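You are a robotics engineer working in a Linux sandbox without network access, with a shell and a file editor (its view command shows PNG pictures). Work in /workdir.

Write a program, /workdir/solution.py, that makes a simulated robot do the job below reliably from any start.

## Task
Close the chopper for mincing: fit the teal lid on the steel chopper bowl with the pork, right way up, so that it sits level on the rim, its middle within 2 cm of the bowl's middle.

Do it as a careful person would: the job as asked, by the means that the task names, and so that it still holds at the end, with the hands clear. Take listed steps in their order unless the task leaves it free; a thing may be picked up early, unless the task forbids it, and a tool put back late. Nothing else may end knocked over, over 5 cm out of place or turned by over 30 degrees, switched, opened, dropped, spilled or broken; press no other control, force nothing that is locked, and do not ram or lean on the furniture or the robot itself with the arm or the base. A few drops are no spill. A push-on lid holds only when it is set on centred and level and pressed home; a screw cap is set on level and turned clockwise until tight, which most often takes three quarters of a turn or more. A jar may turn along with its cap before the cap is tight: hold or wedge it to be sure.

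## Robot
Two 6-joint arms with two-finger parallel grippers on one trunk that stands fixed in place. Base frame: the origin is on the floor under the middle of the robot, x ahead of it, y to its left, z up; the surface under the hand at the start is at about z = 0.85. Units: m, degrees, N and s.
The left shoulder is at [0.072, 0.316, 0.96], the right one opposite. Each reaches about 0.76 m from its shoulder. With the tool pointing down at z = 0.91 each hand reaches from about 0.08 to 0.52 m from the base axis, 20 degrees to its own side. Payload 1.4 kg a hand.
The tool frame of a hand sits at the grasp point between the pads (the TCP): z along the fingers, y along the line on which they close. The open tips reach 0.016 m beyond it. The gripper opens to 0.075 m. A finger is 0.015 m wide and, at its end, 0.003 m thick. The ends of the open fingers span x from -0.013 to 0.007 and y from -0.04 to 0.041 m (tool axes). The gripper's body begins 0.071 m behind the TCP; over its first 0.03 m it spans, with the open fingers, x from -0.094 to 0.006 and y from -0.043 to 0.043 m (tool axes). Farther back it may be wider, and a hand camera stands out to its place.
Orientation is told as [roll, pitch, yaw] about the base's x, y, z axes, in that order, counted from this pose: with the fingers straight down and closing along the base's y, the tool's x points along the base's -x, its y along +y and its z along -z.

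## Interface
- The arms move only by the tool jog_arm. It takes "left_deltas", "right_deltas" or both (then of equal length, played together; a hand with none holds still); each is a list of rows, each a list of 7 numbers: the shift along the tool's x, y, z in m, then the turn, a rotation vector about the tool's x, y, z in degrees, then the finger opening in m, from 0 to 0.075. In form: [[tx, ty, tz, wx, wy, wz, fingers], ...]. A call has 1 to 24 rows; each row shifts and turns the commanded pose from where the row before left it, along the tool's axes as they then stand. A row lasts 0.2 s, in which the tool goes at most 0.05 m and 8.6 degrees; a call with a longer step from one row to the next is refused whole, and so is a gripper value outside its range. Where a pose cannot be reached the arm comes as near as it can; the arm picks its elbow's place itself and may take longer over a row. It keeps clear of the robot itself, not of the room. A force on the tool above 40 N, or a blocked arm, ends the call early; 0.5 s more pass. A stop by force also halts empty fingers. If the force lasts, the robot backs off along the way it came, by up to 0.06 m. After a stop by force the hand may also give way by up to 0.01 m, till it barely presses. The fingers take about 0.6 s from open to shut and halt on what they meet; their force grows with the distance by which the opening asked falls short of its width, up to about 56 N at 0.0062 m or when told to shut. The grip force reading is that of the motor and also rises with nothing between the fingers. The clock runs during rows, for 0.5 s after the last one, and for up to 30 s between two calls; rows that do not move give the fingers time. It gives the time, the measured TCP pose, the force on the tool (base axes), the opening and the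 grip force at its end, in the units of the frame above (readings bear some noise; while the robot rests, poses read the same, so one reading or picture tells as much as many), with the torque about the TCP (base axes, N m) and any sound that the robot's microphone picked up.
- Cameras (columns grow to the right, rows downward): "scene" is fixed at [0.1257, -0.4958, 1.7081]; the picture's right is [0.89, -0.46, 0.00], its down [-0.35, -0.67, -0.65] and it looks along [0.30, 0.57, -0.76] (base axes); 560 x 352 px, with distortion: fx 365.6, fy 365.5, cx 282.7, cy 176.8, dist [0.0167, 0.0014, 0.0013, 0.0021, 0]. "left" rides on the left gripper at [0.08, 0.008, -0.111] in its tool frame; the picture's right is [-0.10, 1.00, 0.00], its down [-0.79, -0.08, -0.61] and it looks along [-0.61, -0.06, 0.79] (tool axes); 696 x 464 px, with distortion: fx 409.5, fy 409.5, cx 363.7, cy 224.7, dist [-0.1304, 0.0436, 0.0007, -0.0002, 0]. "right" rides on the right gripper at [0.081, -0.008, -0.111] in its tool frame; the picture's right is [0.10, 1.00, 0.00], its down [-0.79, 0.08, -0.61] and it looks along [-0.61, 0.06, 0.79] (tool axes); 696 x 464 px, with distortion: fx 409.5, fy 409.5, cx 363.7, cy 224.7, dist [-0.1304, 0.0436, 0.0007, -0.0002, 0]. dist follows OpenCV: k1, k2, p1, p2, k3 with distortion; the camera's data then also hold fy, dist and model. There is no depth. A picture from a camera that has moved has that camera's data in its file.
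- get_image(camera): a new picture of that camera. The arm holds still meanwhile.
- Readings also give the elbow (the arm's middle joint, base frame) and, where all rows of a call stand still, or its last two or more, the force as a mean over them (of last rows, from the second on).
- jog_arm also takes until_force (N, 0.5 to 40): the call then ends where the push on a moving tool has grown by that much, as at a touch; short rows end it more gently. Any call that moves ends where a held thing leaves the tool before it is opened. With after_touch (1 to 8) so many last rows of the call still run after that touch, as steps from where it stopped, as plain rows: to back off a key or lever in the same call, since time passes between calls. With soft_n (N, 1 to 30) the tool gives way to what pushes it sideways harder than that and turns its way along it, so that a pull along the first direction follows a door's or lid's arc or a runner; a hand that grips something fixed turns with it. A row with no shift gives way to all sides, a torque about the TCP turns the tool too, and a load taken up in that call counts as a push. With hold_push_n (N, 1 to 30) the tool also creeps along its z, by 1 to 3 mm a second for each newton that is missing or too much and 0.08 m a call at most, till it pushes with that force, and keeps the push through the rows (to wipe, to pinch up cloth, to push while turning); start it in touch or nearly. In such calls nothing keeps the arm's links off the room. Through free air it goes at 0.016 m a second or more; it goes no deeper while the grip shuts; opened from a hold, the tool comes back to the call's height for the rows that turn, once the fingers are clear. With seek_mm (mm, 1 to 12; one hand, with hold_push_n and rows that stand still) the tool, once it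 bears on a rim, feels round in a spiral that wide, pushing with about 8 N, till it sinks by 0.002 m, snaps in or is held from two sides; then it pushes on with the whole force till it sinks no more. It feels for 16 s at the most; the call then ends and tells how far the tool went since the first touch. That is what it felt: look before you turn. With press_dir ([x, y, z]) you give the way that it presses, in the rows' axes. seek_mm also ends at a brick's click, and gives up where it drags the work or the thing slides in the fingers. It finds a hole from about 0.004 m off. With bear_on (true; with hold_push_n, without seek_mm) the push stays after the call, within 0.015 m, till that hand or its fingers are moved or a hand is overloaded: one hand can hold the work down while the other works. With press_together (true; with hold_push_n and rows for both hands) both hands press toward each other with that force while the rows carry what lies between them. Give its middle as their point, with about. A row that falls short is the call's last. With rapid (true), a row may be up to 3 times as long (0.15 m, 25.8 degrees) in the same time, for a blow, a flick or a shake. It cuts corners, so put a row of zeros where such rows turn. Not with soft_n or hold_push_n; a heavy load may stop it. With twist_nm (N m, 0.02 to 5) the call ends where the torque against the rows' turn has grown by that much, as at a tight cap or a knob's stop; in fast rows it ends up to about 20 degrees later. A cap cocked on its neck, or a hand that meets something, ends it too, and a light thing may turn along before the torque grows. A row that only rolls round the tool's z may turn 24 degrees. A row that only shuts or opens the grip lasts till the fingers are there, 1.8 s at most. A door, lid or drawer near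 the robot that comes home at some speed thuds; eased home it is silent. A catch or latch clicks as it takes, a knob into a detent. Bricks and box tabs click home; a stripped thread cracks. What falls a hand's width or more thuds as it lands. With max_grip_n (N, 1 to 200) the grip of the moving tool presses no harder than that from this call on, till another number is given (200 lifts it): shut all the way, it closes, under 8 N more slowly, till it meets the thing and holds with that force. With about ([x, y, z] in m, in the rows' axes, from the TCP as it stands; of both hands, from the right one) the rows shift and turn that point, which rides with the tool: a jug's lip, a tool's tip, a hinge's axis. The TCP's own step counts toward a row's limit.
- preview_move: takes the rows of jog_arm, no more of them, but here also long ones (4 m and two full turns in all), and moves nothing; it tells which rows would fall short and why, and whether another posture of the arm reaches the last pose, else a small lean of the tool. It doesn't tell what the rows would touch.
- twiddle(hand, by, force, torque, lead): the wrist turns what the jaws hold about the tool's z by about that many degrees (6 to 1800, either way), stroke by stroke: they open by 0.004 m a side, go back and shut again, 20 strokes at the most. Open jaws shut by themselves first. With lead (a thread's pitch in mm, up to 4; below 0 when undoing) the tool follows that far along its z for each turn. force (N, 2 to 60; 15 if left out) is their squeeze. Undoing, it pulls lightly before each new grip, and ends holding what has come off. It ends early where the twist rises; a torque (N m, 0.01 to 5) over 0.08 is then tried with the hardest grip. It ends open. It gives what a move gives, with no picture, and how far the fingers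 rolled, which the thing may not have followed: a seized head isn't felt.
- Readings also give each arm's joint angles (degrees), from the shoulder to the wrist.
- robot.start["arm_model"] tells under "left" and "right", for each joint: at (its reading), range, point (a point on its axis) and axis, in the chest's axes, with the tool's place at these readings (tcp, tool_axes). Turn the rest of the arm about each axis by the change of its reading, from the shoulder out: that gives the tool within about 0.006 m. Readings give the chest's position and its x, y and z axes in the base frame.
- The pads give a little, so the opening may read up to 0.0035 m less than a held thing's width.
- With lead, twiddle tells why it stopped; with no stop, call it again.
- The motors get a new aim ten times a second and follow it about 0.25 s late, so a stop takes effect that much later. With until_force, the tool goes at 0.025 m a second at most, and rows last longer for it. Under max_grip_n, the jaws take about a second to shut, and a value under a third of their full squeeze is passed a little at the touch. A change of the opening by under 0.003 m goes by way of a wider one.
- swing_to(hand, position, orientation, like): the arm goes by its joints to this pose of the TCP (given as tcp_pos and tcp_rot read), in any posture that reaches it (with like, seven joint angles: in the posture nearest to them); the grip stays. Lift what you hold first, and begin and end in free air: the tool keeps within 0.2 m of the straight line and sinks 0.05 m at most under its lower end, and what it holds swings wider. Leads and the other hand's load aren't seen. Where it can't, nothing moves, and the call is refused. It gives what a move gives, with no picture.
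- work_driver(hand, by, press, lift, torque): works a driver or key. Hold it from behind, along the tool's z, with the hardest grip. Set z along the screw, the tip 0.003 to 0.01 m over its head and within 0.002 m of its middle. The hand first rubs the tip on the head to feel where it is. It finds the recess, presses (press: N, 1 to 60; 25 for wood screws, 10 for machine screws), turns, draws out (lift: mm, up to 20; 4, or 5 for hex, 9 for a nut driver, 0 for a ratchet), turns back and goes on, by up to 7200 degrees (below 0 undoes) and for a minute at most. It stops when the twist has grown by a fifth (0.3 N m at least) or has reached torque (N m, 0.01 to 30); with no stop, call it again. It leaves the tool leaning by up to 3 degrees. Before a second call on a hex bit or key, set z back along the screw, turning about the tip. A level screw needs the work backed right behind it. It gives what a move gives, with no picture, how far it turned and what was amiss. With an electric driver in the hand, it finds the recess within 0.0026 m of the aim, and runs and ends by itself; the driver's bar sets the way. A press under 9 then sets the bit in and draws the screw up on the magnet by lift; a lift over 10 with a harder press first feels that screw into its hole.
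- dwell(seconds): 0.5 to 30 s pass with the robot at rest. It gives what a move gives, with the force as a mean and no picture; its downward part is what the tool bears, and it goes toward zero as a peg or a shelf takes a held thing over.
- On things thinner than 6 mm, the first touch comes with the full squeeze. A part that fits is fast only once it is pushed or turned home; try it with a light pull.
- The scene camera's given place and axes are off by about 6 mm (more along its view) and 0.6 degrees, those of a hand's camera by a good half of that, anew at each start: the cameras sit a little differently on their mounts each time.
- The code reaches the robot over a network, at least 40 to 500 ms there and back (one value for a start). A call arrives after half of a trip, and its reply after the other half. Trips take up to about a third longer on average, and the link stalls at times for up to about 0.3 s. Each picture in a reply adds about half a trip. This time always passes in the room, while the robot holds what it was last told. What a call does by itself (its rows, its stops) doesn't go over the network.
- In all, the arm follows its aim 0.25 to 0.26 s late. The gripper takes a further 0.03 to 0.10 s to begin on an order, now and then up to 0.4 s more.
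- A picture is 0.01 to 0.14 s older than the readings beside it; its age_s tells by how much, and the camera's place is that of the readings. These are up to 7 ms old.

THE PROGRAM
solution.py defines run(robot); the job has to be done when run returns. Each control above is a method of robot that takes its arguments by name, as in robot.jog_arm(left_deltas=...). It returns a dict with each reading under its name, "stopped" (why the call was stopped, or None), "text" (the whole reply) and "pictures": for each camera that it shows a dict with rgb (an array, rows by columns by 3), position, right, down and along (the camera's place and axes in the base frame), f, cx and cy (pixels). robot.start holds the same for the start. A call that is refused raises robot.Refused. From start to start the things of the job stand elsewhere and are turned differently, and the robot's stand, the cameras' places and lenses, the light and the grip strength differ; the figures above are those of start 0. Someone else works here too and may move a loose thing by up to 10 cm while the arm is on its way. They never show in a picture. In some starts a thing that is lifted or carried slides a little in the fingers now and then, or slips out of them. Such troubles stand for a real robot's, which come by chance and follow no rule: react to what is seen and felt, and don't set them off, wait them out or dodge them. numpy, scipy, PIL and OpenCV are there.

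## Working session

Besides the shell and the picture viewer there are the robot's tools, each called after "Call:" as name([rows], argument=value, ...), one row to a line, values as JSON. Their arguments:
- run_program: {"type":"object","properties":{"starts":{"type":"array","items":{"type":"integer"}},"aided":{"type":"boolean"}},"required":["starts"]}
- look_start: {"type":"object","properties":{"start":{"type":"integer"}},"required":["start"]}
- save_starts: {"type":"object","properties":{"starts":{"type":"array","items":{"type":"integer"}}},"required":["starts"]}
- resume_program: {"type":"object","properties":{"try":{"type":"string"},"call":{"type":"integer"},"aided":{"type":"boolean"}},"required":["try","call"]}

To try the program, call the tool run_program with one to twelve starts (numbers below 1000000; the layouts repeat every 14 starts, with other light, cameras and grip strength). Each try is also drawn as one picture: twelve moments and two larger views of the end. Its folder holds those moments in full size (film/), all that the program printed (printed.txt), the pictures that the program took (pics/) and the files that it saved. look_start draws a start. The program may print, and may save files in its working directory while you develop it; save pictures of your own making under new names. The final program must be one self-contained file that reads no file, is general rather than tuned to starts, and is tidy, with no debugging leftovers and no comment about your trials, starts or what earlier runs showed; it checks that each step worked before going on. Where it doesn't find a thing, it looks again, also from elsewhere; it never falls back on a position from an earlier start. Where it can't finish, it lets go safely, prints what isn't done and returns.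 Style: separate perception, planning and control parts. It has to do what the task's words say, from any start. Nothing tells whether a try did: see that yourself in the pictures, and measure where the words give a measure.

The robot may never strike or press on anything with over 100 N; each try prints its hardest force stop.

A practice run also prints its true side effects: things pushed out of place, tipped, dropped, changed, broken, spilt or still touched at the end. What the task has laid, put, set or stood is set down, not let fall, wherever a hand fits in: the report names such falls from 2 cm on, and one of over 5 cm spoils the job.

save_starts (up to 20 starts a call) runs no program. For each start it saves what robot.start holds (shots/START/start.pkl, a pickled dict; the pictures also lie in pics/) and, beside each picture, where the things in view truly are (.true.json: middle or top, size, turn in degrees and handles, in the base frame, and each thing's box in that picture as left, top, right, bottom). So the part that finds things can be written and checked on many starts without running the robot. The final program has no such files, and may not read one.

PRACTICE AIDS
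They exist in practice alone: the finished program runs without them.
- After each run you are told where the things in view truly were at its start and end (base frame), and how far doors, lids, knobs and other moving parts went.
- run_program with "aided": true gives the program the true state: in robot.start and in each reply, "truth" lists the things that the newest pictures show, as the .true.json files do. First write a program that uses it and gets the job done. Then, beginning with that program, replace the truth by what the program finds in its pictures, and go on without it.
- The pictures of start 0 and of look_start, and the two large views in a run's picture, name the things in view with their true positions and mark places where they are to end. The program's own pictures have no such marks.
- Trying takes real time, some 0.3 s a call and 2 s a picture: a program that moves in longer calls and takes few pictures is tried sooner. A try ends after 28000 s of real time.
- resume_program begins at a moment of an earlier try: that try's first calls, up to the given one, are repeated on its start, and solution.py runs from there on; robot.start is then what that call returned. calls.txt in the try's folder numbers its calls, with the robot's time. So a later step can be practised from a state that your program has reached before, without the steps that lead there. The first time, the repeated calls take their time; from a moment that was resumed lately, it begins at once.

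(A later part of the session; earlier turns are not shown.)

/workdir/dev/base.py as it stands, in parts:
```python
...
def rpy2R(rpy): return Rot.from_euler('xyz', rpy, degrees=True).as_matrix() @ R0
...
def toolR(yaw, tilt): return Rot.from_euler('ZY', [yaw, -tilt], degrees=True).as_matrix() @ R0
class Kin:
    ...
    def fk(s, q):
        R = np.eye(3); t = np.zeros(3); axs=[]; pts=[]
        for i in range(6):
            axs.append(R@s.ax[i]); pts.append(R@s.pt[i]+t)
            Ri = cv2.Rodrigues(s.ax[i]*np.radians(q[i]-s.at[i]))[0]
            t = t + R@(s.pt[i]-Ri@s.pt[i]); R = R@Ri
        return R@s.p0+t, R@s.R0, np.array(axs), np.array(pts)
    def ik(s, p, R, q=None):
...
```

View /workdir/v/ma.png

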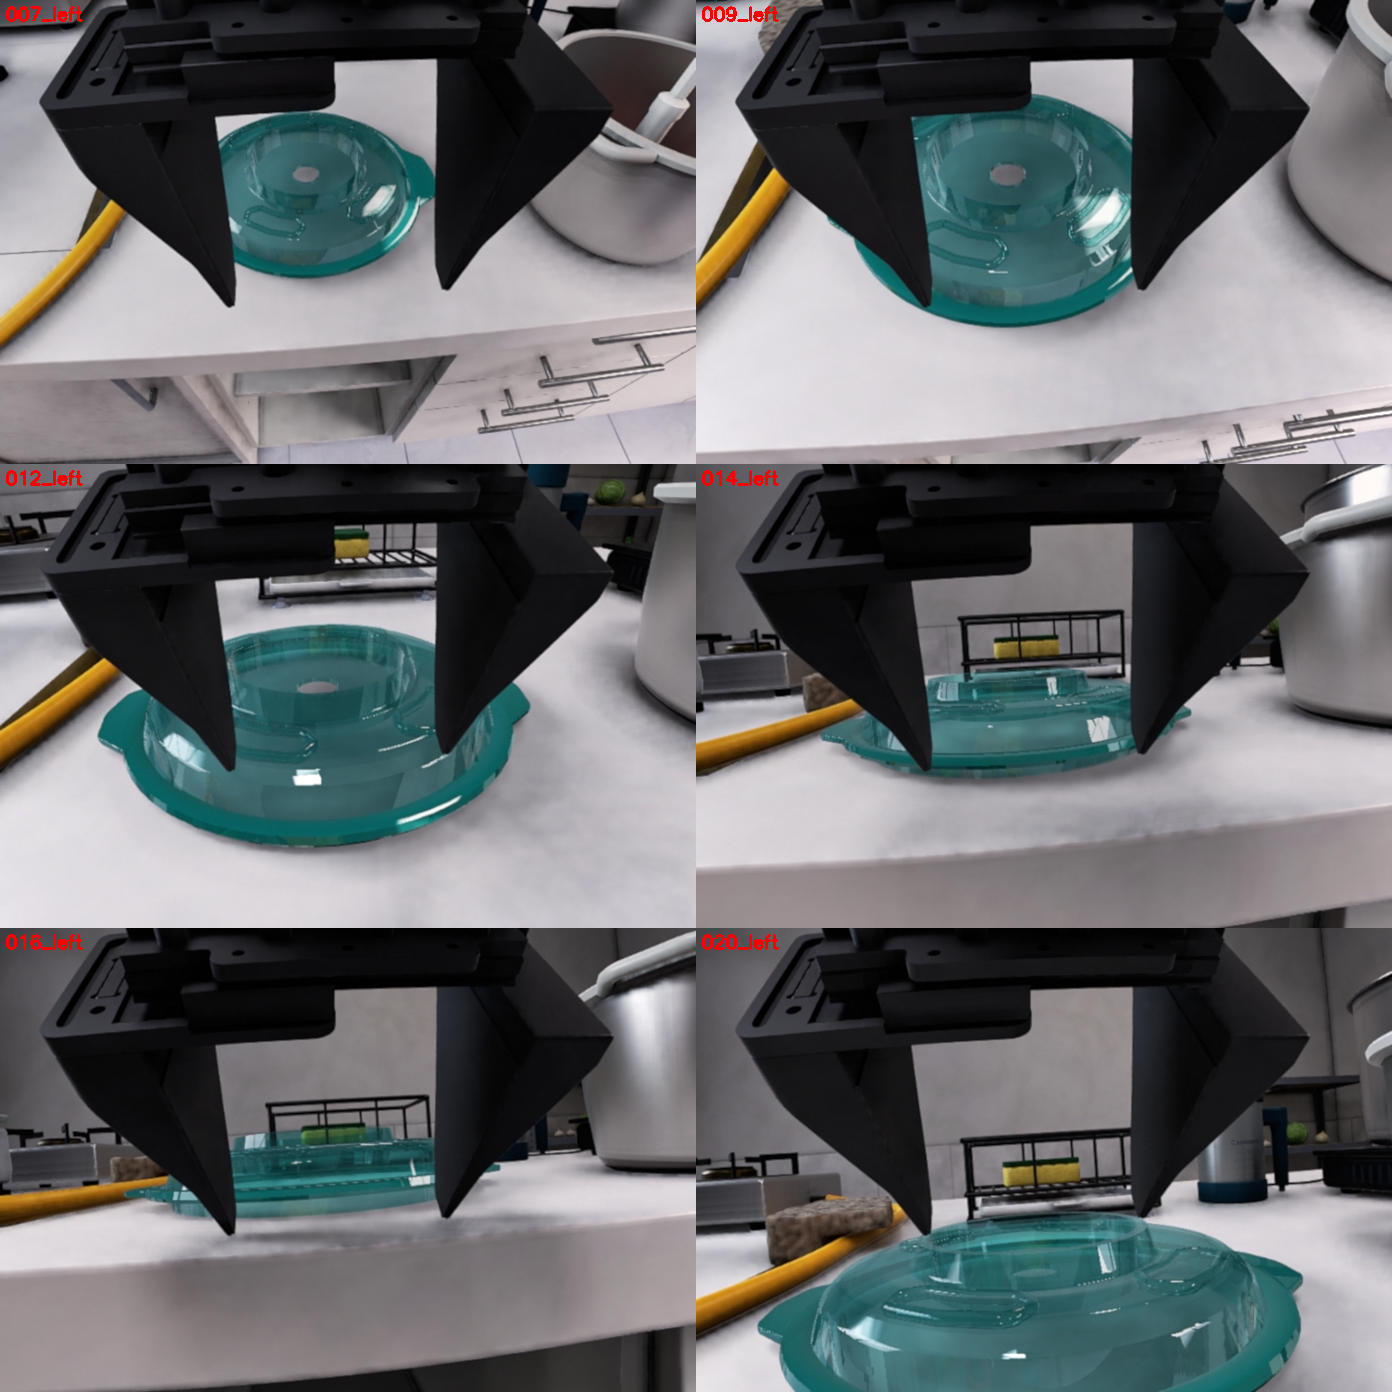

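View /workdir/v/m.png

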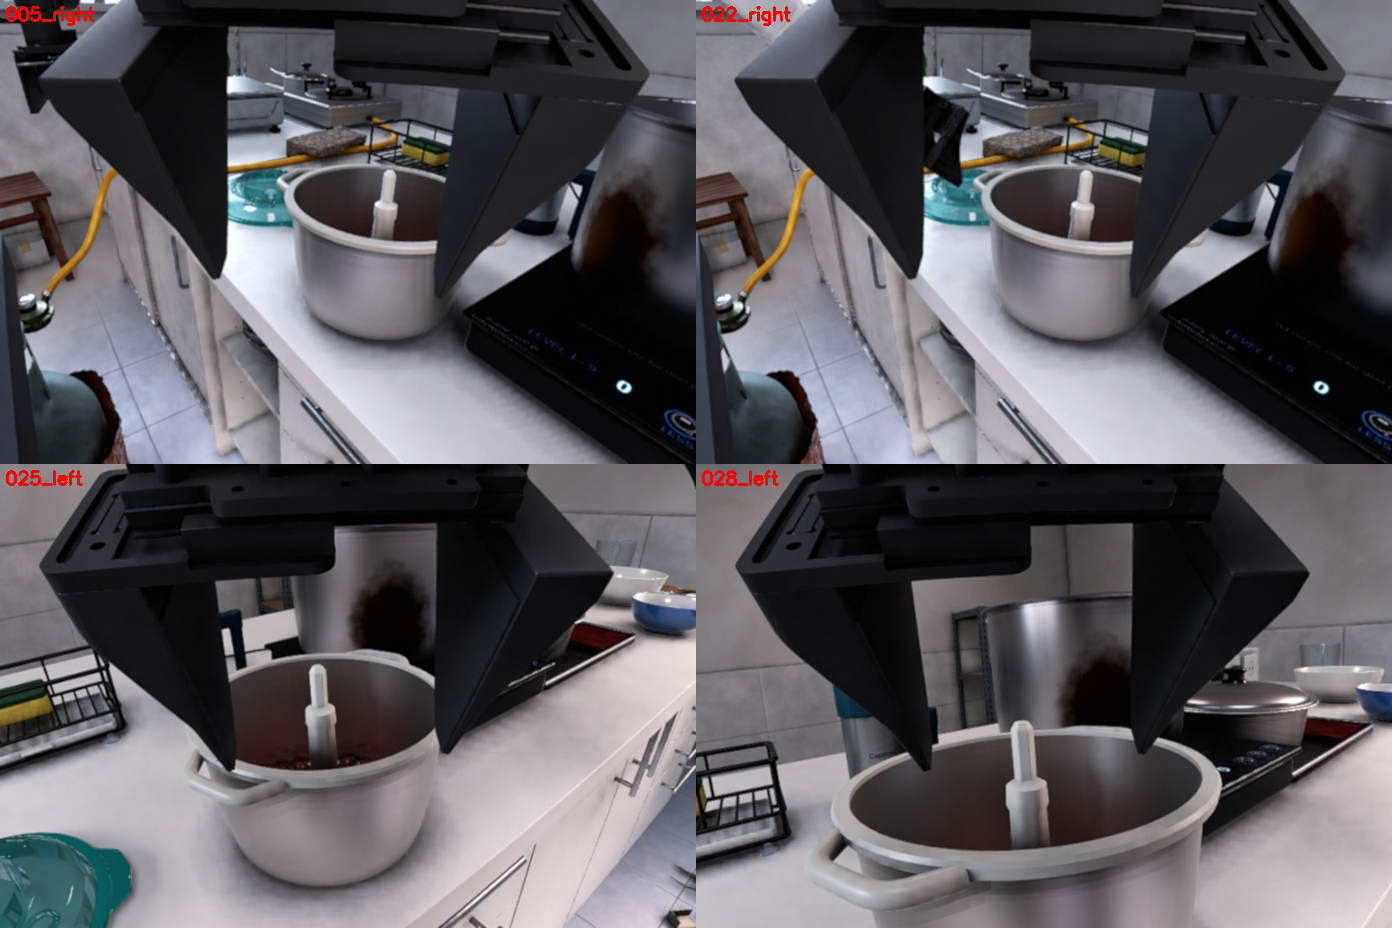

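```bash
cd /workdir; python3 -c "
import cv2,numpy as np
def g(n,x0,y0,x1,y1,s):
    im=cv2.imread(f'runs/002_start0/pics/{n}.png')[::-1,::-1]
    return cv2.resize(im[y0:y1,x0:x1],None,fx=s,fy=s,interpolation=cv2.INTER_CUBIC)
a=g('016_left',110,180,510,310,3.5);b=g('014_left',110,190,510,330,3.5);c=g('020_left',140,270,540,410,3.5)
cv2.imwrite('v/m.png',np.vstack([a,b,c]))
"
```

```text
(no output)
```

View /workdir/v/m.png

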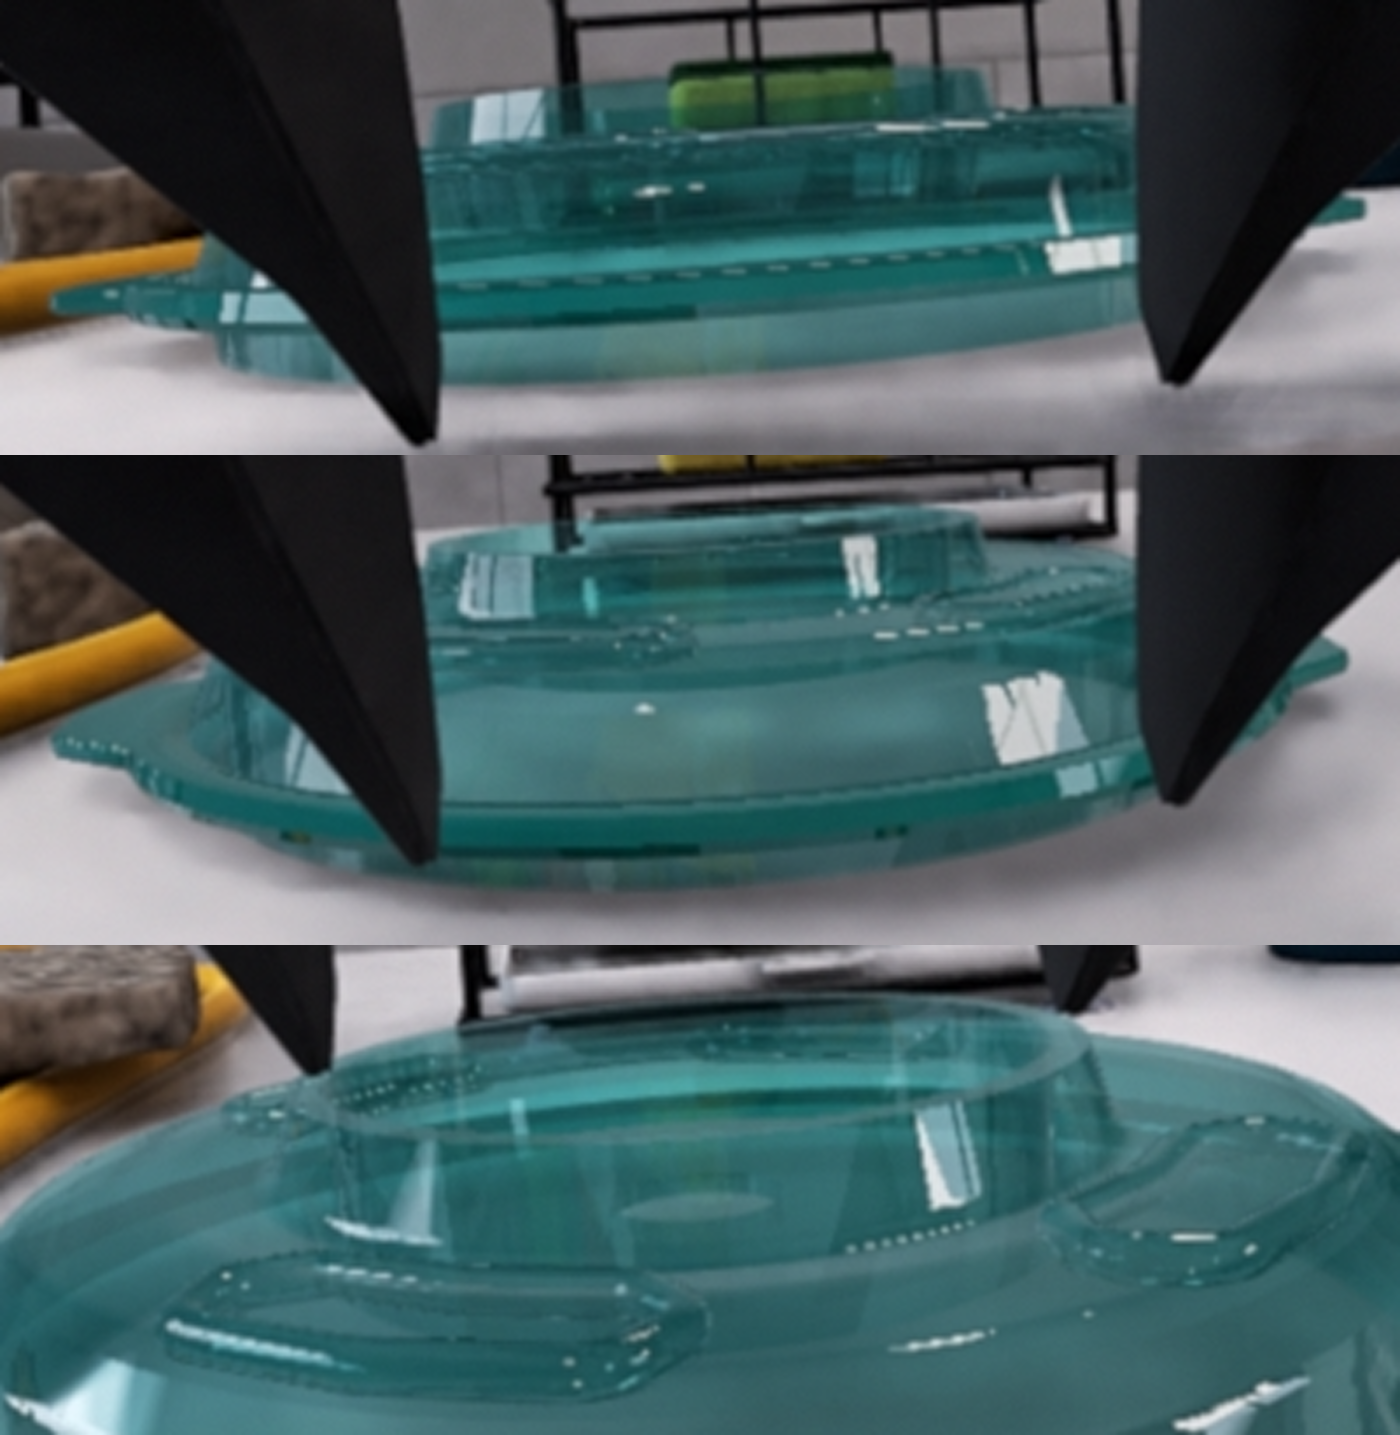

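```bash
cd /workdir; cat > dev/arm0.py <<'EOF'
class Arm:
    def __init__(s, robot, side):
        s.r=robot; s.side=side; s.read(robot.start); s.g=0.075
    def read(s,L):
        s.L=L; s.p=np.array(L[s.side+'_tcp_pos']); s.R=rpy2R(L[s.side+'_tcp_rot'])
    def move(s,p,R=None,g=None,step=0.03,still=0,**kw):
        p=np.array(p,float); R=s.R if R is None else R
        if g is not None: s.g=g
        rv=Rot.from_matrix(s.R.T@R).as_rotvec()
        n=int(max(1,np.ceil(np.linalg.norm(p-s.p)/step),np.ceil(np.degrees(np.linalg.norm(rv))/6)))
        rows=[]; Rc=s.R
        for i in range(n):
            rows.append(list(Rc.T@(p-s.p)/n)+list(np.degrees(rv)/n)+[s.g]); Rc=Rc@Rot.from_rotvec(rv/n).as_matrix()
        rows+=[[0]*6+[s.g]]*still
        for i in range(0,len(rows),24):
            s.read(s.r.jog_arm(**{s.side+'_deltas':[[float(v) for v in r] for r in rows[i:i+24]]},**kw))
            if s.L['stopped']: break
        L=s.L
        print(s.side[0],np.round(p,4),'err',np.round((s.p-p)*1000,1),np.round(np.degrees(Rot.from_matrix(s.R@R.T).as_rotvec()),1),'F',L[s.side+'_ft_force'],'w',L[s.side+'_grip_width'],L[s.side+'_grip_force'],L['stopped'],[str(k)+str(L[k]) for k in L if 'reach' in k or 'sound' in k], L['time'])
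        return L
    def goto(s,p,R=None,n=3,tol=0.0012,**kw):
        R=s.R if R is None else R
        for i in range(n):
            s.move(p,R,**kw)
            if np.linalg.norm(s.p-p)<tol: break
def truth(L,name):
    T=L.get('truth'); T=T['things'] if isinstance(T,dict) else T
    for t in T:
        if t['name']==name: return t
EOF
cat > dev/explore2.py <<'EOF'
def run(robot):
    a=Arm(robot,'left'); b=Arm(robot,'right'); log=[]
    def snap(*cams):
        for c in cams:
            r=robot.get_image(camera=c); log.append((c,r,a.L,b.L))
            t=truth(r,'teal chopper lid')
            if t: print('   snap',len(log),c,t['centre'],t['tilt'],t['yaw'])
    lid=np.array(truth(robot.start,'teal chopper lid')['centre'])[:2]; bowl=np.array(truth(robot.start,'steel chopper bowl')['centre'])[:2]
    a.move(a.p+[0,0,0.11]); b.move(b.p+[-0.03,0,0.10])
    b.move([0.3,-0.22,1.15],toolR(50,35),g=0.0)
    snap('right')
    tilt=50
    def pose(c,z):
        d=c-[0.06,0.3]; yaw=np.arctan2(d[1],d[0])+np.arcsin(0.048/np.linalg.norm(d))
        u=np.array([np.cos(yaw),np.sin(yaw)]); n=np.array([-u[1],u[0]])
        return np.r_[c+0.048*n-0.006*u,z],toolR(np.degrees(yaw),tilt)
    a.move([lid[0]-0.12,lid[1],1.0],toolR(0,5),g=0.0); snap('left')
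    p,R=pose(lid,0.93)
    a.move(p+[0,0,0.04],R,g=0.03)
    a.goto(p,R); snap('left')
    a.goto(p-[0,0,0.02],R); snap('left')
    a.move(p-[0,0,0.045],R,step=0.003,until_force=5); snap('left','scene')
    a.move(a.p,g=0.0,still=4); snap('left','scene')
    a.move(a.p+[0,0,0.03],R,step=0.01); snap('left','scene')
    p[2]=1.075
    a.move(p,R,step=0.02); snap('left','scene','right')
    p,R=pose(bowl,1.075)
    a.goto(p,R,step=0.02); snap('left','scene','right')
    p[2]=1.05
    a.goto(p,R,step=0.01); snap('left','scene','right')
    p[2]=1.005
    a.move(p,R,step=0.004,until_force=6); snap('left','scene','right')
    a.move(a.p,g=0.025,still=3); snap('left','scene','right')
    a.move(a.p+[0,0,0.04],step=0.01)
    a.move([0.35,0.3,1.1],toolR(0,35)); snap('scene','right')
    pickle.dump(log,open('log.pkl','wb'))
EOF
cat dev/base.py dev/arm0.py dev/explore2.py > solution.py
cat > dev/out.sh <<'EOF'
cat $(ls -d /workdir/runs/* | tail -1)/printed.txt
EOF
```

```text
(no output)
```

Call:
run_program(starts=[0], aided=true)

```text
start 0: the program ran to its end; ended at 46 s after 51 calls; force stops 0; side effects: none; picture: runs/003_start0/film.png
truly, at the start (base frame, m): teal chopper lid middle [0.564, 0.332, 0.871], turned -90.0 degrees; chopper bowl rim top [0.531, 0.031, 0.98], turned -90.0 degrees; cooker more key middle [0.553, -0.303, 0.91], slid to -0.0 (shut 0.0, open 0.002); cooker power key middle [0.553, -0.336, 0.91], slid to -0.0 (shut 0.0, open 0.002); black induction cooker middle [0.707, -0.227, 0.88], turned -90.0 degrees; shallow steel pan middle [0.688, -0.498, 0.896], turned -90.0 degrees; domed steel lid middle [0.688, -0.498, 0.963], turned -90.0 degrees; white chopper spindle middle [0.531, 0.031, 0.931], turned -90.0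 degrees; steel chopper bowl middle [0.531, 0.031, 0.916], turned -66.0 degrees; steel stock pot middle [0.755, -0.226, 1.005], turned -90.0 degrees; yellow gas hose middle [0.64, 0.554, 0.827]; top left drawer unit drawer middle [0.682, -0.075, 0.721], slid to 0.0 (shut 0.0, open 0.495); dark steel tray middle [0.705, -0.569, 0.858], turned -90.0 degrees
truly, at the end (base frame, m): teal chopper lid middle [0.523, 0.031, 1.009], turned -115.0 degrees; chopper bowl rim top [0.531, 0.031, 0.98], turned -90.0 degrees; cooker less key middle [0.553, -0.272, 0.91], slid to -0.0 (shut 0.0, open 0.002); cooker more key middle [0.553, -0.303, 0.91], slid to -0.0 (shut 0.0, open 0.002); cooker power key middle [0.553, -0.336, 0.91], slid to -0.0 (shut 0.0, open 0.002); steel chopper bowl middle [0.531, 0.031, 0.916], turned -66.0 degrees; white chopper spindle middle [0.53, 0.03, 0.931], turned -89.0 degrees
truly, parts that move: cooker more key slides from 0 (shut) to 2 (open) mm: -0 at the start, -0 to -0 on the way, -0 at the end; cooker power key slides from 0 (shut) to 2 (open) mm: -0 at the start, -0 to -0 on the way, -0 at the end; top left drawer unit drawer slides from 0 (shut) to 495 (open) mm: 0 at the start, 0 to 0 on the way, 0 at the end; cooker less key slides from 0 (shut) to 2 (open) mm: -0 at the start, -0 to -0 on the way, -0 at the end; pulse key slides from 0 (shut) to 3 (open) mm: -0 at the start, -0 to -0 on the way, -0 at the end; round middle key slides from 0 (shut) to 3 (open) mm: -0 at the start, -0 to -0 on the way, -0 at the end; crescent key slides from 0 (shut) to 3 (open) mm: -0 at the start, -0 to -0 on the way, -0 at the end; interlock pin slides from 0 (shut) to 5 (open) mm: -0 at the start, -0 to -0 on the way, -0 at the end
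5 -0.   0. ] F [-0.6, -0.6, 2.1] w 0.0051 56.4 None [] 21.2
   snap 7 left [0.572, 0.332, 0.872] 1 -83.0
   snap 8 scene [0.572, 0.332, 0.872] 1 -83.0
l [0.5595 0.3814 0.929 ] err [ -6.3  -1.3 -22.4] [-0.1  2.5 -0.1] F [-1.0, -0.5, -3.3] w 0.0051 56.0 None [] 23.1
   snap 9 left [0.563, 0.331, 0.879] 5 -83.0
   snap 10 scene [0.563, 0.331, 0.879] 5 -83.0
l [0.5505 0.3784 1.075 ] err [-4.2  0.6 -8.9] [-0.3  2.3 -0.1] F [-6.7, -2.1, -6.8] w 0.005 56.4 None [] 26.2
   snap 11 left [0.555, 0.329, 1.039] 5 -83.0
   snap 12 scene [0.555, 0.329, 1.039] 5 -83.0
   snap 13 right [0.555, 0.329, 1.039] 5 -83.0
l [0.5456 0.0771 1.075 ] err [0.2 4.9 9. ] [ 0.7 -1.   0.5] F [-2.5, 1.7, -3.8] w 0.0038 55.9 None [] 30.7
l [0.5456 0.0771 1.075 ] err [-0.4  0.9  4.8] [ 0.3 -0.6 -0.3] F [0.1, 0.3, 0.0] w 0.0038 55.7 None [] 31.5
l [0.5456 0.0771 1.075 ] err [-0.1  0.9 -0.7] [ 0.3  0.2 -0.1] F [4.2, -2.2, 1.9] w 0.0038 56.4 None [] 32.4
   snap 14 left [0.527, 0.032, 1.041] 3 -115.0
   snap 15 scene [0.527, 0.032, 1.04] 3 -115.0
   snap 16 right [0.527, 0.032, 1.04] 3 -115.0
l [0.5456 0.0771 1.05  ] err [  1.4  -2.  -13. ] [0.6 1.3 0.1] F [1.0, 0.9, -1.3] w 0.0038 56.4 None [] 34.3
l [0.5456 0.0771 1.05  ] err [ 0.6 -1.  -4.7] [0.2 0.4 0.2] F [5.0, -2.6, 0.0] w 0.0038 56.3 None [] 35.3
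l [0.5456 0.0771 1.05  ] err [ 0.3 -0.4 -0.6] [-0.2  0.1 -0.1] F [0.9, -0.4, -3.1] w 0.0038 55.9 None [] 36.2
   snap 17 left [0.527, 0.029, 1.015] 3 -115.0
   snap 18 scene [0.527, 0.029, 1.015] 3 -115.0
   snap 19 right [0.527, 0.029, 1.015] 3 -115.0
l [0.5456 0.0771 1.005 ] err [-3.2  0.7 39.6] [ 0.5  1.1 -0. ] F [0.8, 0.8, -1.5] w 0.0038 56.3 stopped in row 2 (left hand): the force on the tool changed by as much as was asked; the commanded pose now lies on the row's line, as far along as the tool got [] 37.8
   snap 20 left [0.524, 0.031, 1.011] 4 -115.0
   snap 21 scene [0.524, 0.031, 1.011] 4 -115.0
   snap 22 right [0.524, 0.031, 1.011] 4 -115.0
l [0.5424 0.0778 1.0446] err [ 1.4 -0.9  1.2] [-0.2 -0.5 -0. ] F [0.2, -0.6, 1.2] w 0.0248 0.1 None [] 40.1
   snap 23 left [0.523, 0.031, 1.009] 5 -115.0
   snap 24 scene [0.523, 0.031, 1.009] 5 -115.0
   snap 25 right [0.523, 0.031, 1.009] 5 -115.0
l [0.5438 0.0769 1.0858] err [0.1 0.2 6.3] [-0.6 -1.4 -0.1] F [-4.8, 2.6, -5.1] w 0.0248 0.0 None [] 42.4
l [0.35 0.3  1.1 ] err [ 4.9 -1.3  1.8] [0.2 0.1 0. ] F [3.1, -0.6, 1.0] w 0.0248 0.1 None [] 45.1
   snap 26 scene [0.523, 0.031, 1.009] 5 -115.0
   snap 27 right [0.523, 0.031, 1.009] 5 -115.0
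```

```bash
cd /workdir; head -22 runs/003_start0/printed.txt; ls runs/003_start0/pics | grep png | tr '\n' ' '; cat > dev/snapm.py <<'EOF'
import sys,pickle,cv2,numpy as np
log=pickle.load(open(sys.argv[1]+'/log.pkl','rb')); cols=int(sys.argv[2]); sc=float(sys.argv[3]); ims=[]
for n in sys.argv[4:]:
    c,r=log[int(n)-1][:2]; im=r['pictures'][c]['rgb'][...,::-1]
    im=im[::-1,::-1].copy() if c!='scene' else cv2.copyMakeBorder(cv2.resize(im,(696,437),interpolation=cv2.INTER_CUBIC),0,27,0,0,0)
    cv2.putText(im,n+c,(5,20),0,0.6,(0,0,255),2); ims.append(cv2.resize(im,None,fx=sc,fy=sc,interpolation=cv2.INTER_AREA))
while len(ims)%cols: ims.append(np.zeros_like(ims[0]))
cv2.imwrite('/workdir/v/m.png',np.vstack([np.hstack(ims[i:i+cols]) for i in range(0,len(ims),cols)]))
EOF
python3 dev/snapm.py runs/003_start0 2 1 2 3 5 7 9 14; cp v/m.png v/ma.png; python3 dev/snapm.py runs/003_start0 2 1 1 16 19 20 21 27
```

```text
l [0.246  0.6036 0.9946] err [ 0.4 -1.5 -2.6] [-0.4  0.3  0. ] F [-2.0, -4.2, -2.8] w 0.0748 0.1 None [] 1.4
r [ 0.3675 -0.3003  0.9845] err [-0.7  0.1 -5.4] [-0.   0.8 -0. ] F [-0.2, -0.4, -1.7] w 0.0752 0.0 None [] 2.9
r [ 0.3  -0.22  1.15] err [-0.2 -1.8  1.4] [-0.2 -0.4 -0.7] F [-2.1, 0.2, -6.4] w 0.0 43.1 None [] 5.7
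   snap 1 right [0.564, 0.332, 0.871] 0 -90.0
l [0.444 0.332 1.   ] err [-1.4  1.9  4. ] [ 0.4 -1.  -0.4] F [-10.5, -0.1, -4.4] w 0.0 42.2 None [] 9.0
   snap 2 left [0.564, 0.332, 0.871] 0 -90.0
l [0.5505 0.3784 0.97  ] err [-0.2 -2.1 -7.8] [ 0.1  1.7 -0.2] F [7.6, 1.1, 0.5] w 0.0301 0.0 None [] 11.5
l [0.5505 0.3784 0.93  ] err [ 2.5  1.1 12.2] [ 0.4 -1.7  0.2] F [2.9, -1.3, 1.9] w 0.0301 0.1 None [] 12.6
l [0.5505 0.3784 0.93  ] err [ 0.2  0.3 -1. ] [-0.2 -0.2  0.2] F [-1.4, -0.8, 2.3] w 0.0301 0.1 None [] 13.4
   snap 3 left [0.564, 0.332, 0.871] 0 -90.0
l [0.5505 0.3784 0.91  ] err [-2.7 -0.2 -2.3] [-0.3  0.5  0.1] F [-0.7, -1.4, 1.2] w 0.0301 0.1 None [] 14.5
l [0.5505 0.3784 0.91  ] err [-2.5 -1.2 -3.6] [-0.2  0.6  0. ] F [-7.2, -0.8, -0.3] w 0.0301 0.0 None [] 15.4
l [0.5505 0.3784 0.91  ] err [ 0.1  0.9 -0.8] [-0.1  0.1  0.2] F [-4.9, -2.1, 0.0] w 0.0301 0.1 None [] 16.3
   snap 4 left [0.564, 0.332, 0.871] 0 -90.0
l [0.5505 0.3784 0.885 ] err [ 8.7  1.9 13.5] [ 0.3 -2.3  0. ] F [0.1, 0.5, 3.0] w 0.0301 0.1 None [] 18.9
   snap 5 left [0.564, 0.332, 0.871] 0 -90.0
   snap 6 scene [0.564, 0.332, 0.871] 0 -90.0
l [0.5592 0.3803 0.8985] err [0.3 1.1 0.5] [ 0.5 -0.   0. ] F [-0.6, -0.6, 2.1] w 0.0051 56.4 None [] 21.2
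   snap 7 left [0.572, 0.332, 0.872] 1 -83.0
   snap 8 scene [0.572, 0.332, 0.872] 1 -83.0
l [0.5595 0.3814 0.929 ] err [ -6.3  -1.3 -22.4] [-0.1  2.5 -0.1] F [-1.0, -0.5, -3.3] w 0.0051 56.0 None [] 23.1
   snap 9 left [0.563, 0.331, 0.879] 5 -83.0
000_left.png 000_right.png 000_scene.png 005_right.png 007_left.png 012_left.png 016_left.png 019_left.png 020_scene.png 022_left.png 023_scene.png 025_left.png 026_scene.png 028_left.png 029_scene.png 030_right.png 035_left.png 036_scene.png 037_right.png 041_left.png 042_scene.png 043_right.png 045_left.png 046_scene.png 047_right.png 049_left.png 050_scene.png 051_right.png 054_scene.png 055_right.png 
```

View /workdir/v/ma.png

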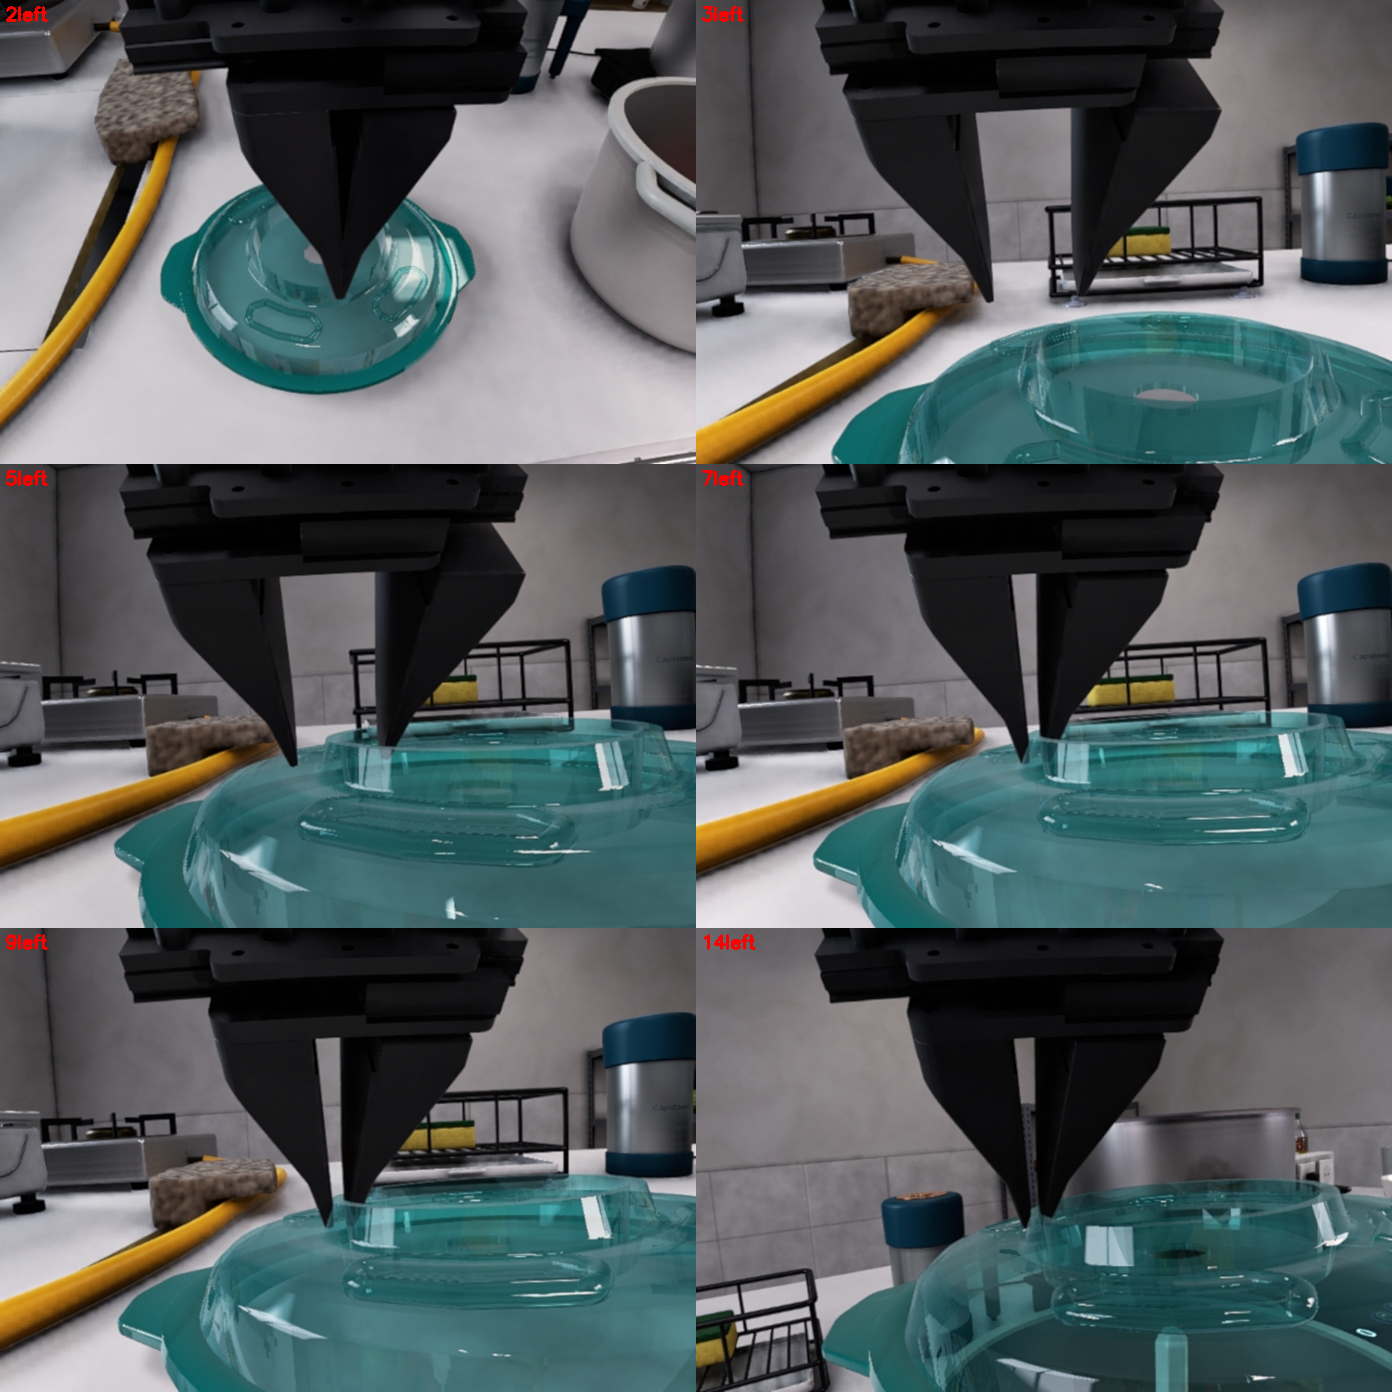

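View /workdir/v/m.png

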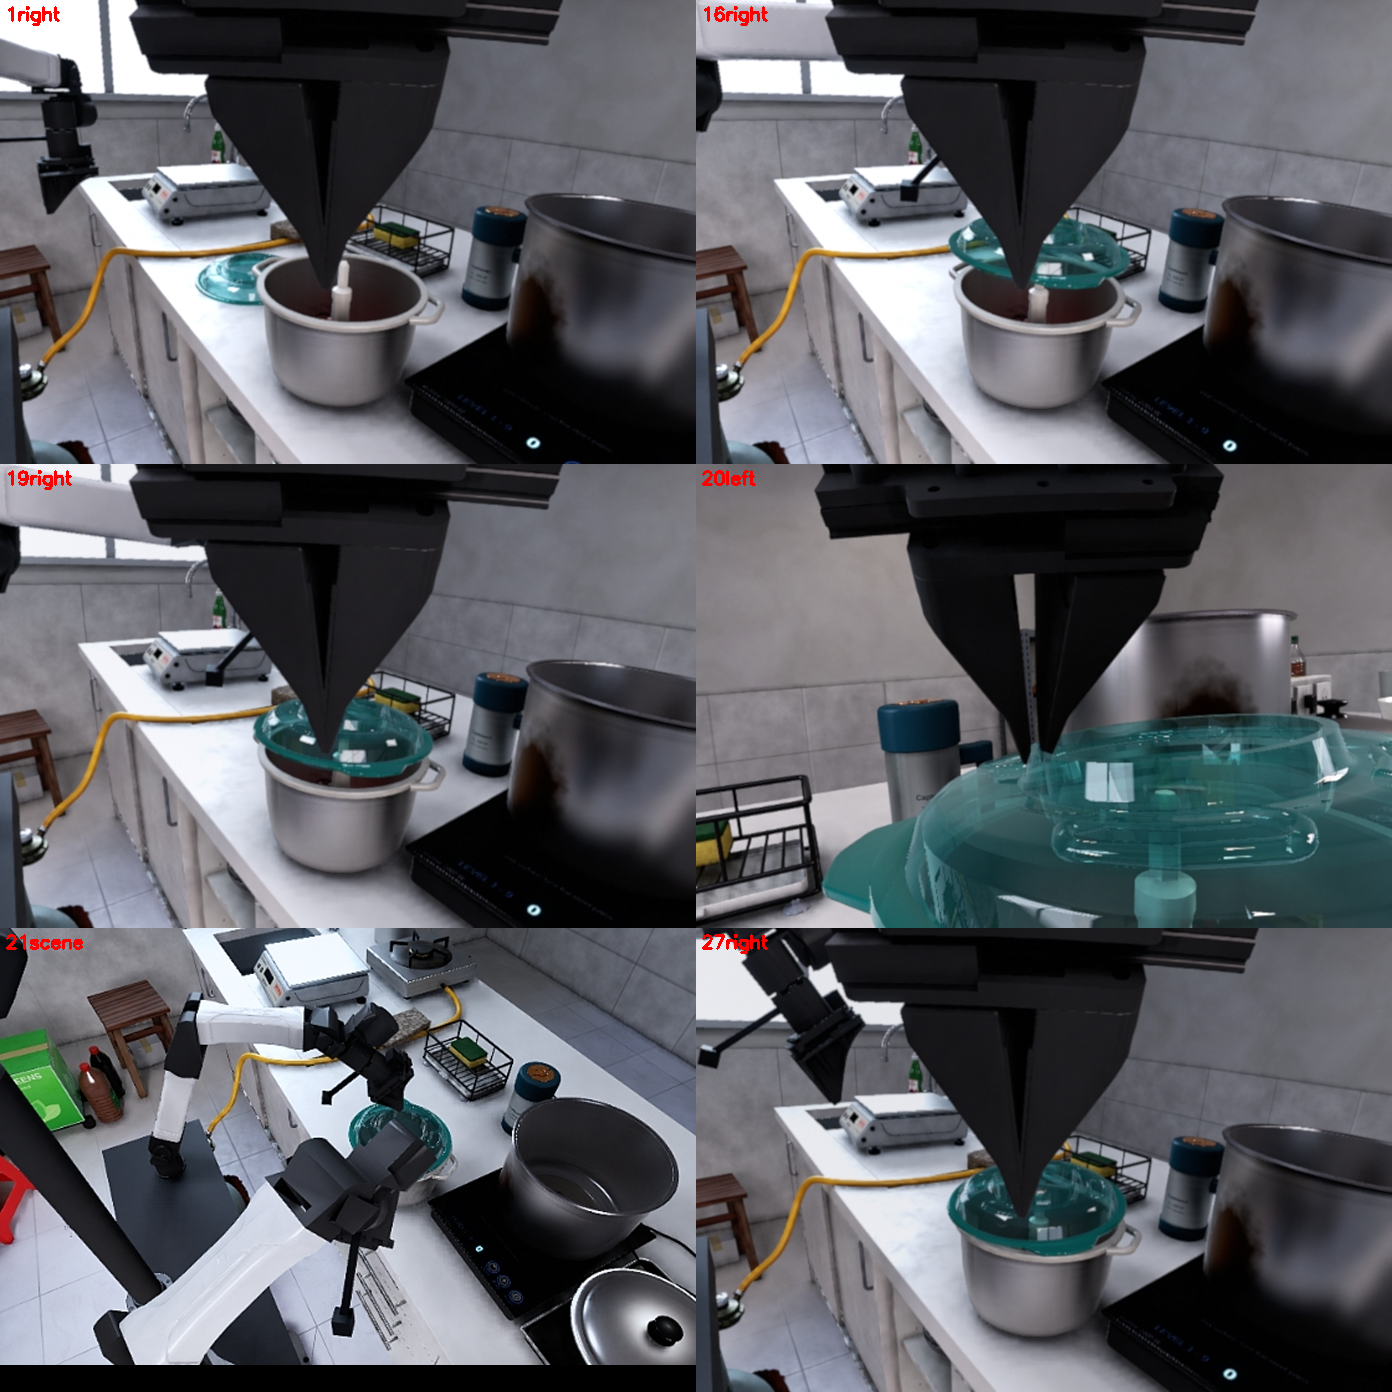

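```bash
cd /workdir; cat > dev/explore3.py <<'EOF'
def run(robot):
    rng=np.random.default_rng(1)
    a=Arm(robot,'left'); log=[]
    cp,cR=a.p.copy(),a.R.copy()
    def mv(p,R,step=0.03,still=0):
        nonlocal cp,cR
        rv=Rot.from_matrix(cR.T@R).as_rotvec()
        n=int(max(1,np.ceil(np.linalg.norm(p-cp)/step),np.ceil(np.degrees(np.linalg.norm(rv))/6)))
        rows=[]; Rc=cR
        for i in range(n):
            rows.append([float(v) for v in list(Rc.T@(p-cp)/n)+list(np.degrees(rv)/n)+[0.03]]); Rc=Rc@Rot.from_rotvec(rv/n).as_matrix()
        rows+=[[0]*6+[0.03]]*still
        L=robot.jog_arm(left_deltas=rows); cp,cR=p,R
        if L['stopped'] or any('reach' in k for k in L): print(L['text'])
        log.append((p,R,{k:v for k,v in L.items() if k.startswith('left') or k=='time'}))
    k=Kin(robot.start,'left')
    mv(cp+[0,0,0.11],cR)
    mv(np.array([0.38,0.33,1.05]),toolR(0,30))
    for P,R in ((np.array([0.53,0.10,1.06]),toolR(-25,55)),(np.array([0.55,0.36,0.97]),toolR(8,55))):
        mv(P,R); q0,_=k.ik(P,R)
        for j in range(2): mv(cp,cR)
        dq=np.zeros(6)
        for i in range(50):
            dq=0.8*dq+rng.normal(0,1,6)*np.array([0.6,0.7,0.9,0.9,0.9,0.9])
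            p,RR=k.fk(q0+dq)[:2]
            mv(p,RR,step=0.01)
            if i%10==0: mv(cp,cR)
        mv(np.array([0.45,0.33,1.08]),toolR(0,45))
    pickle.dump((log,robot.start['arm_model'],robot.start['chest position']),open('log.pkl','wb'))
EOF
cat dev/base.py dev/arm0.py dev/explore3.py > solution.py
```

```text
(no output)
```

Call:
run_program(starts=[0,5])

```text
start 0: the program ran to its end; ended at 117 s after 120 calls; force stops 0; side effects: none; picture: runs/004_start0/film.png
truly, at the start (base frame, m): teal chopper lid middle [0.564, 0.332, 0.871], turned -90.0 degrees; chopper bowl rim top [0.531, 0.031, 0.98], turned -90.0 degrees; cooker more key middle [0.553, -0.303, 0.91], slid to -0.0 (shut 0.0, open 0.002); cooker power key middle [0.553, -0.336, 0.91], slid to -0.0 (shut 0.0, open 0.002); black induction cooker middle [0.707, -0.227, 0.88], turned -90.0 degrees; shallow steel pan middle [0.688, -0.498, 0.896], turned -90.0 degrees; domed steel lid middle [0.688, -0.498, 0.963], turned -90.0 degrees; white chopper spindle middle [0.531, 0.031, 0.931], turned -90.0 degrees; steel chopper bowl middle [0.531, 0.031, 0.916], turned -66.0 degrees; steel stock pot middle [0.755, -0.226, 1.005], turned -90.0 degrees; yellow gas hose middle [0.64, 0.554, 0.827]; top left drawer unit drawer middle [0.682, -0.075, 0.721], slid to 0.0 (shut 0.0, open 0.495); dark steel tray middle [0.705, -0.569, 0.858], turned -90.0 degrees
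truly, at the end (base frame, m): teal chopper lid middle [0.564, 0.332, 0.871], turned -90.0 degrees; chopper bowl rim top [0.531, 0.031, 0.98], turned -90.0 degrees; cooker more key middle [0.553, -0.303, 0.91], slid to -0.0 (shut 0.0, open 0.002); cooker power key middle [0.553, -0.336, 0.91], slid to -0.0 (shut 0.0, open 0.002); black induction cooker middle [0.707, -0.227, 0.88], turned -90.0 degrees; shallow steel pan middle [0.688, -0.498, 0.896], turned -90.0 degrees; steel chopper bowl middle [0.531, 0.031, 0.916], turned -66.0 degrees; white chopper spindle middle [0.531, 0.031, 0.931], turned -90.0 degrees; domed steel lid middle [0.688, -0.498, 0.963], turned -90.0 degrees; steel stock pot middle [0.755, -0.226, 1.005], turned -90.0 degrees; yellow gas hose middle [0.64, 0.554, 0.827]; top left drawer unit drawer middle [0.682, -0.075, 0.721], slid to 0.0 (shut 0.0, open 0.495); dark steel tray middle [0.705, -0.569, 0.858], turned -90.0 degrees
truly, parts that move: cooker more key slides from 0 (shut) to 2 (open) mm: -0 at the start, -0 to -0 on the way, -0 at the end; cooker power key slides from 0 (shut) to 2 (open) mm: -0 at the start, -0 to -0 on the way, -0 at the end; top left drawer unit drawer slides from 0 (shut) to 495 (open) mm: 0 at the start, 0 to 0 on the way, 0 at the end; pulse key slides from 0 (shut) to 3 (open) mm: -0 at the start, -0 to -0 on the way, -0 at the end; round middle key slides from 0 (shut) to 3 (open) mm: -0 at the start, -0 to -0 on the way, -0 at the end; crescent key slides from 0 (shut) to 3 (open) mm: -0 at the start, -0 to -0 on the way, -0 at the end

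start 5: the program ran to its end; ended at 113 s after 120 calls; force stops 0; side effects: none; picture: runs/004_start5/film.png
truly, at the start (base frame, m): teal chopper lid middle [0.625, 0.291, 0.871], turned -90.0 degrees; chopper bowl rim top [0.581, -0.019, 0.98], turned -90.0 degrees; cooker less key middle [0.603, -0.322, 0.91], slid to -0.0 (shut 0.0, open 0.002); white chopper spindle middle [0.581, -0.019, 0.931], turned -90.0 degrees; steel chopper bowl middle [0.581, -0.019, 0.916], turned -66.0 degrees; yellow gas hose middle [0.69, 0.504, 0.827]; black induction cooker middle [0.757, -0.277, 0.88], turned -90.0 degrees; orange gas valve middle [0.113, 0.388, 0.655], turned to 0.0 degrees (shut 0.0, open 180.0); top left drawer unit drawer middle [0.732, -0.125, 0.721], slid to 0.0 (shut 0.0, open 0.495); steel stock pot middle [0.805, -0.276, 1.005], turned -90.0 degrees; shallow steel pan middle [0.738, -0.548, 0.896], turned -90.0 degrees; cereal bowl middle [0.642, 0.315, 0.524], turned -98.0 degrees
truly, at the end (base frame, m): teal chopper lid middle [0.625, 0.291, 0.871], turned -90.0 degrees; chopper bowl rim top [0.581, -0.019, 0.98], turned -90.0 degrees; cooker less key middle [0.603, -0.322, 0.91], slid to -0.0 (shut 0.0, open 0.002); white chopper spindle middle [0.581, -0.019, 0.931], turned -90.0 degrees; steel chopper bowl middle [0.581, -0.019, 0.916], turned -66.0 degrees; black induction cooker middle [0.757, -0.277, 0.88], turned -90.0 degrees; yellow gas hose middle [0.69, 0.504, 0.827]; top left drawer unit drawer middle [0.732, -0.125, 0.721], slid to 0.0 (shut 0.0, open 0.495); steel stock pot middle [0.805, -0.276, 1.005], turned -90.0 degrees; shallow steel pan middle [0.738, -0.548, 0.896], turned -90.0 degrees
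truly, parts that move: cooker less key slides from 0 (shut) to 2 (open) mm: -0 at the start, -0 to -0 on the way, -0 at the end; orange gas valve turns from 0 (shut) to 180 (open) degrees: 0 at the start, 0 to 0 on the way, 0 at the end; top left drawer unit drawer slides from 0 (shut) to 495 (open) mm: 0 at the start, 0 to 0 on the way, 0 at the end; pulse key slides from 0 (shut) to 3 (open) mm: -0 at the start, -0 to -0 on the way, -0 at the end; round middle key slides from 0 (shut) to 3 (open) mm: -0 at the start, -0 to -0 on the way, -0 at the end; crescent key slides from 0 (shut) to 3 (open) mm: -0 at the start, -0 to -0 on the way, -0 at the end
```

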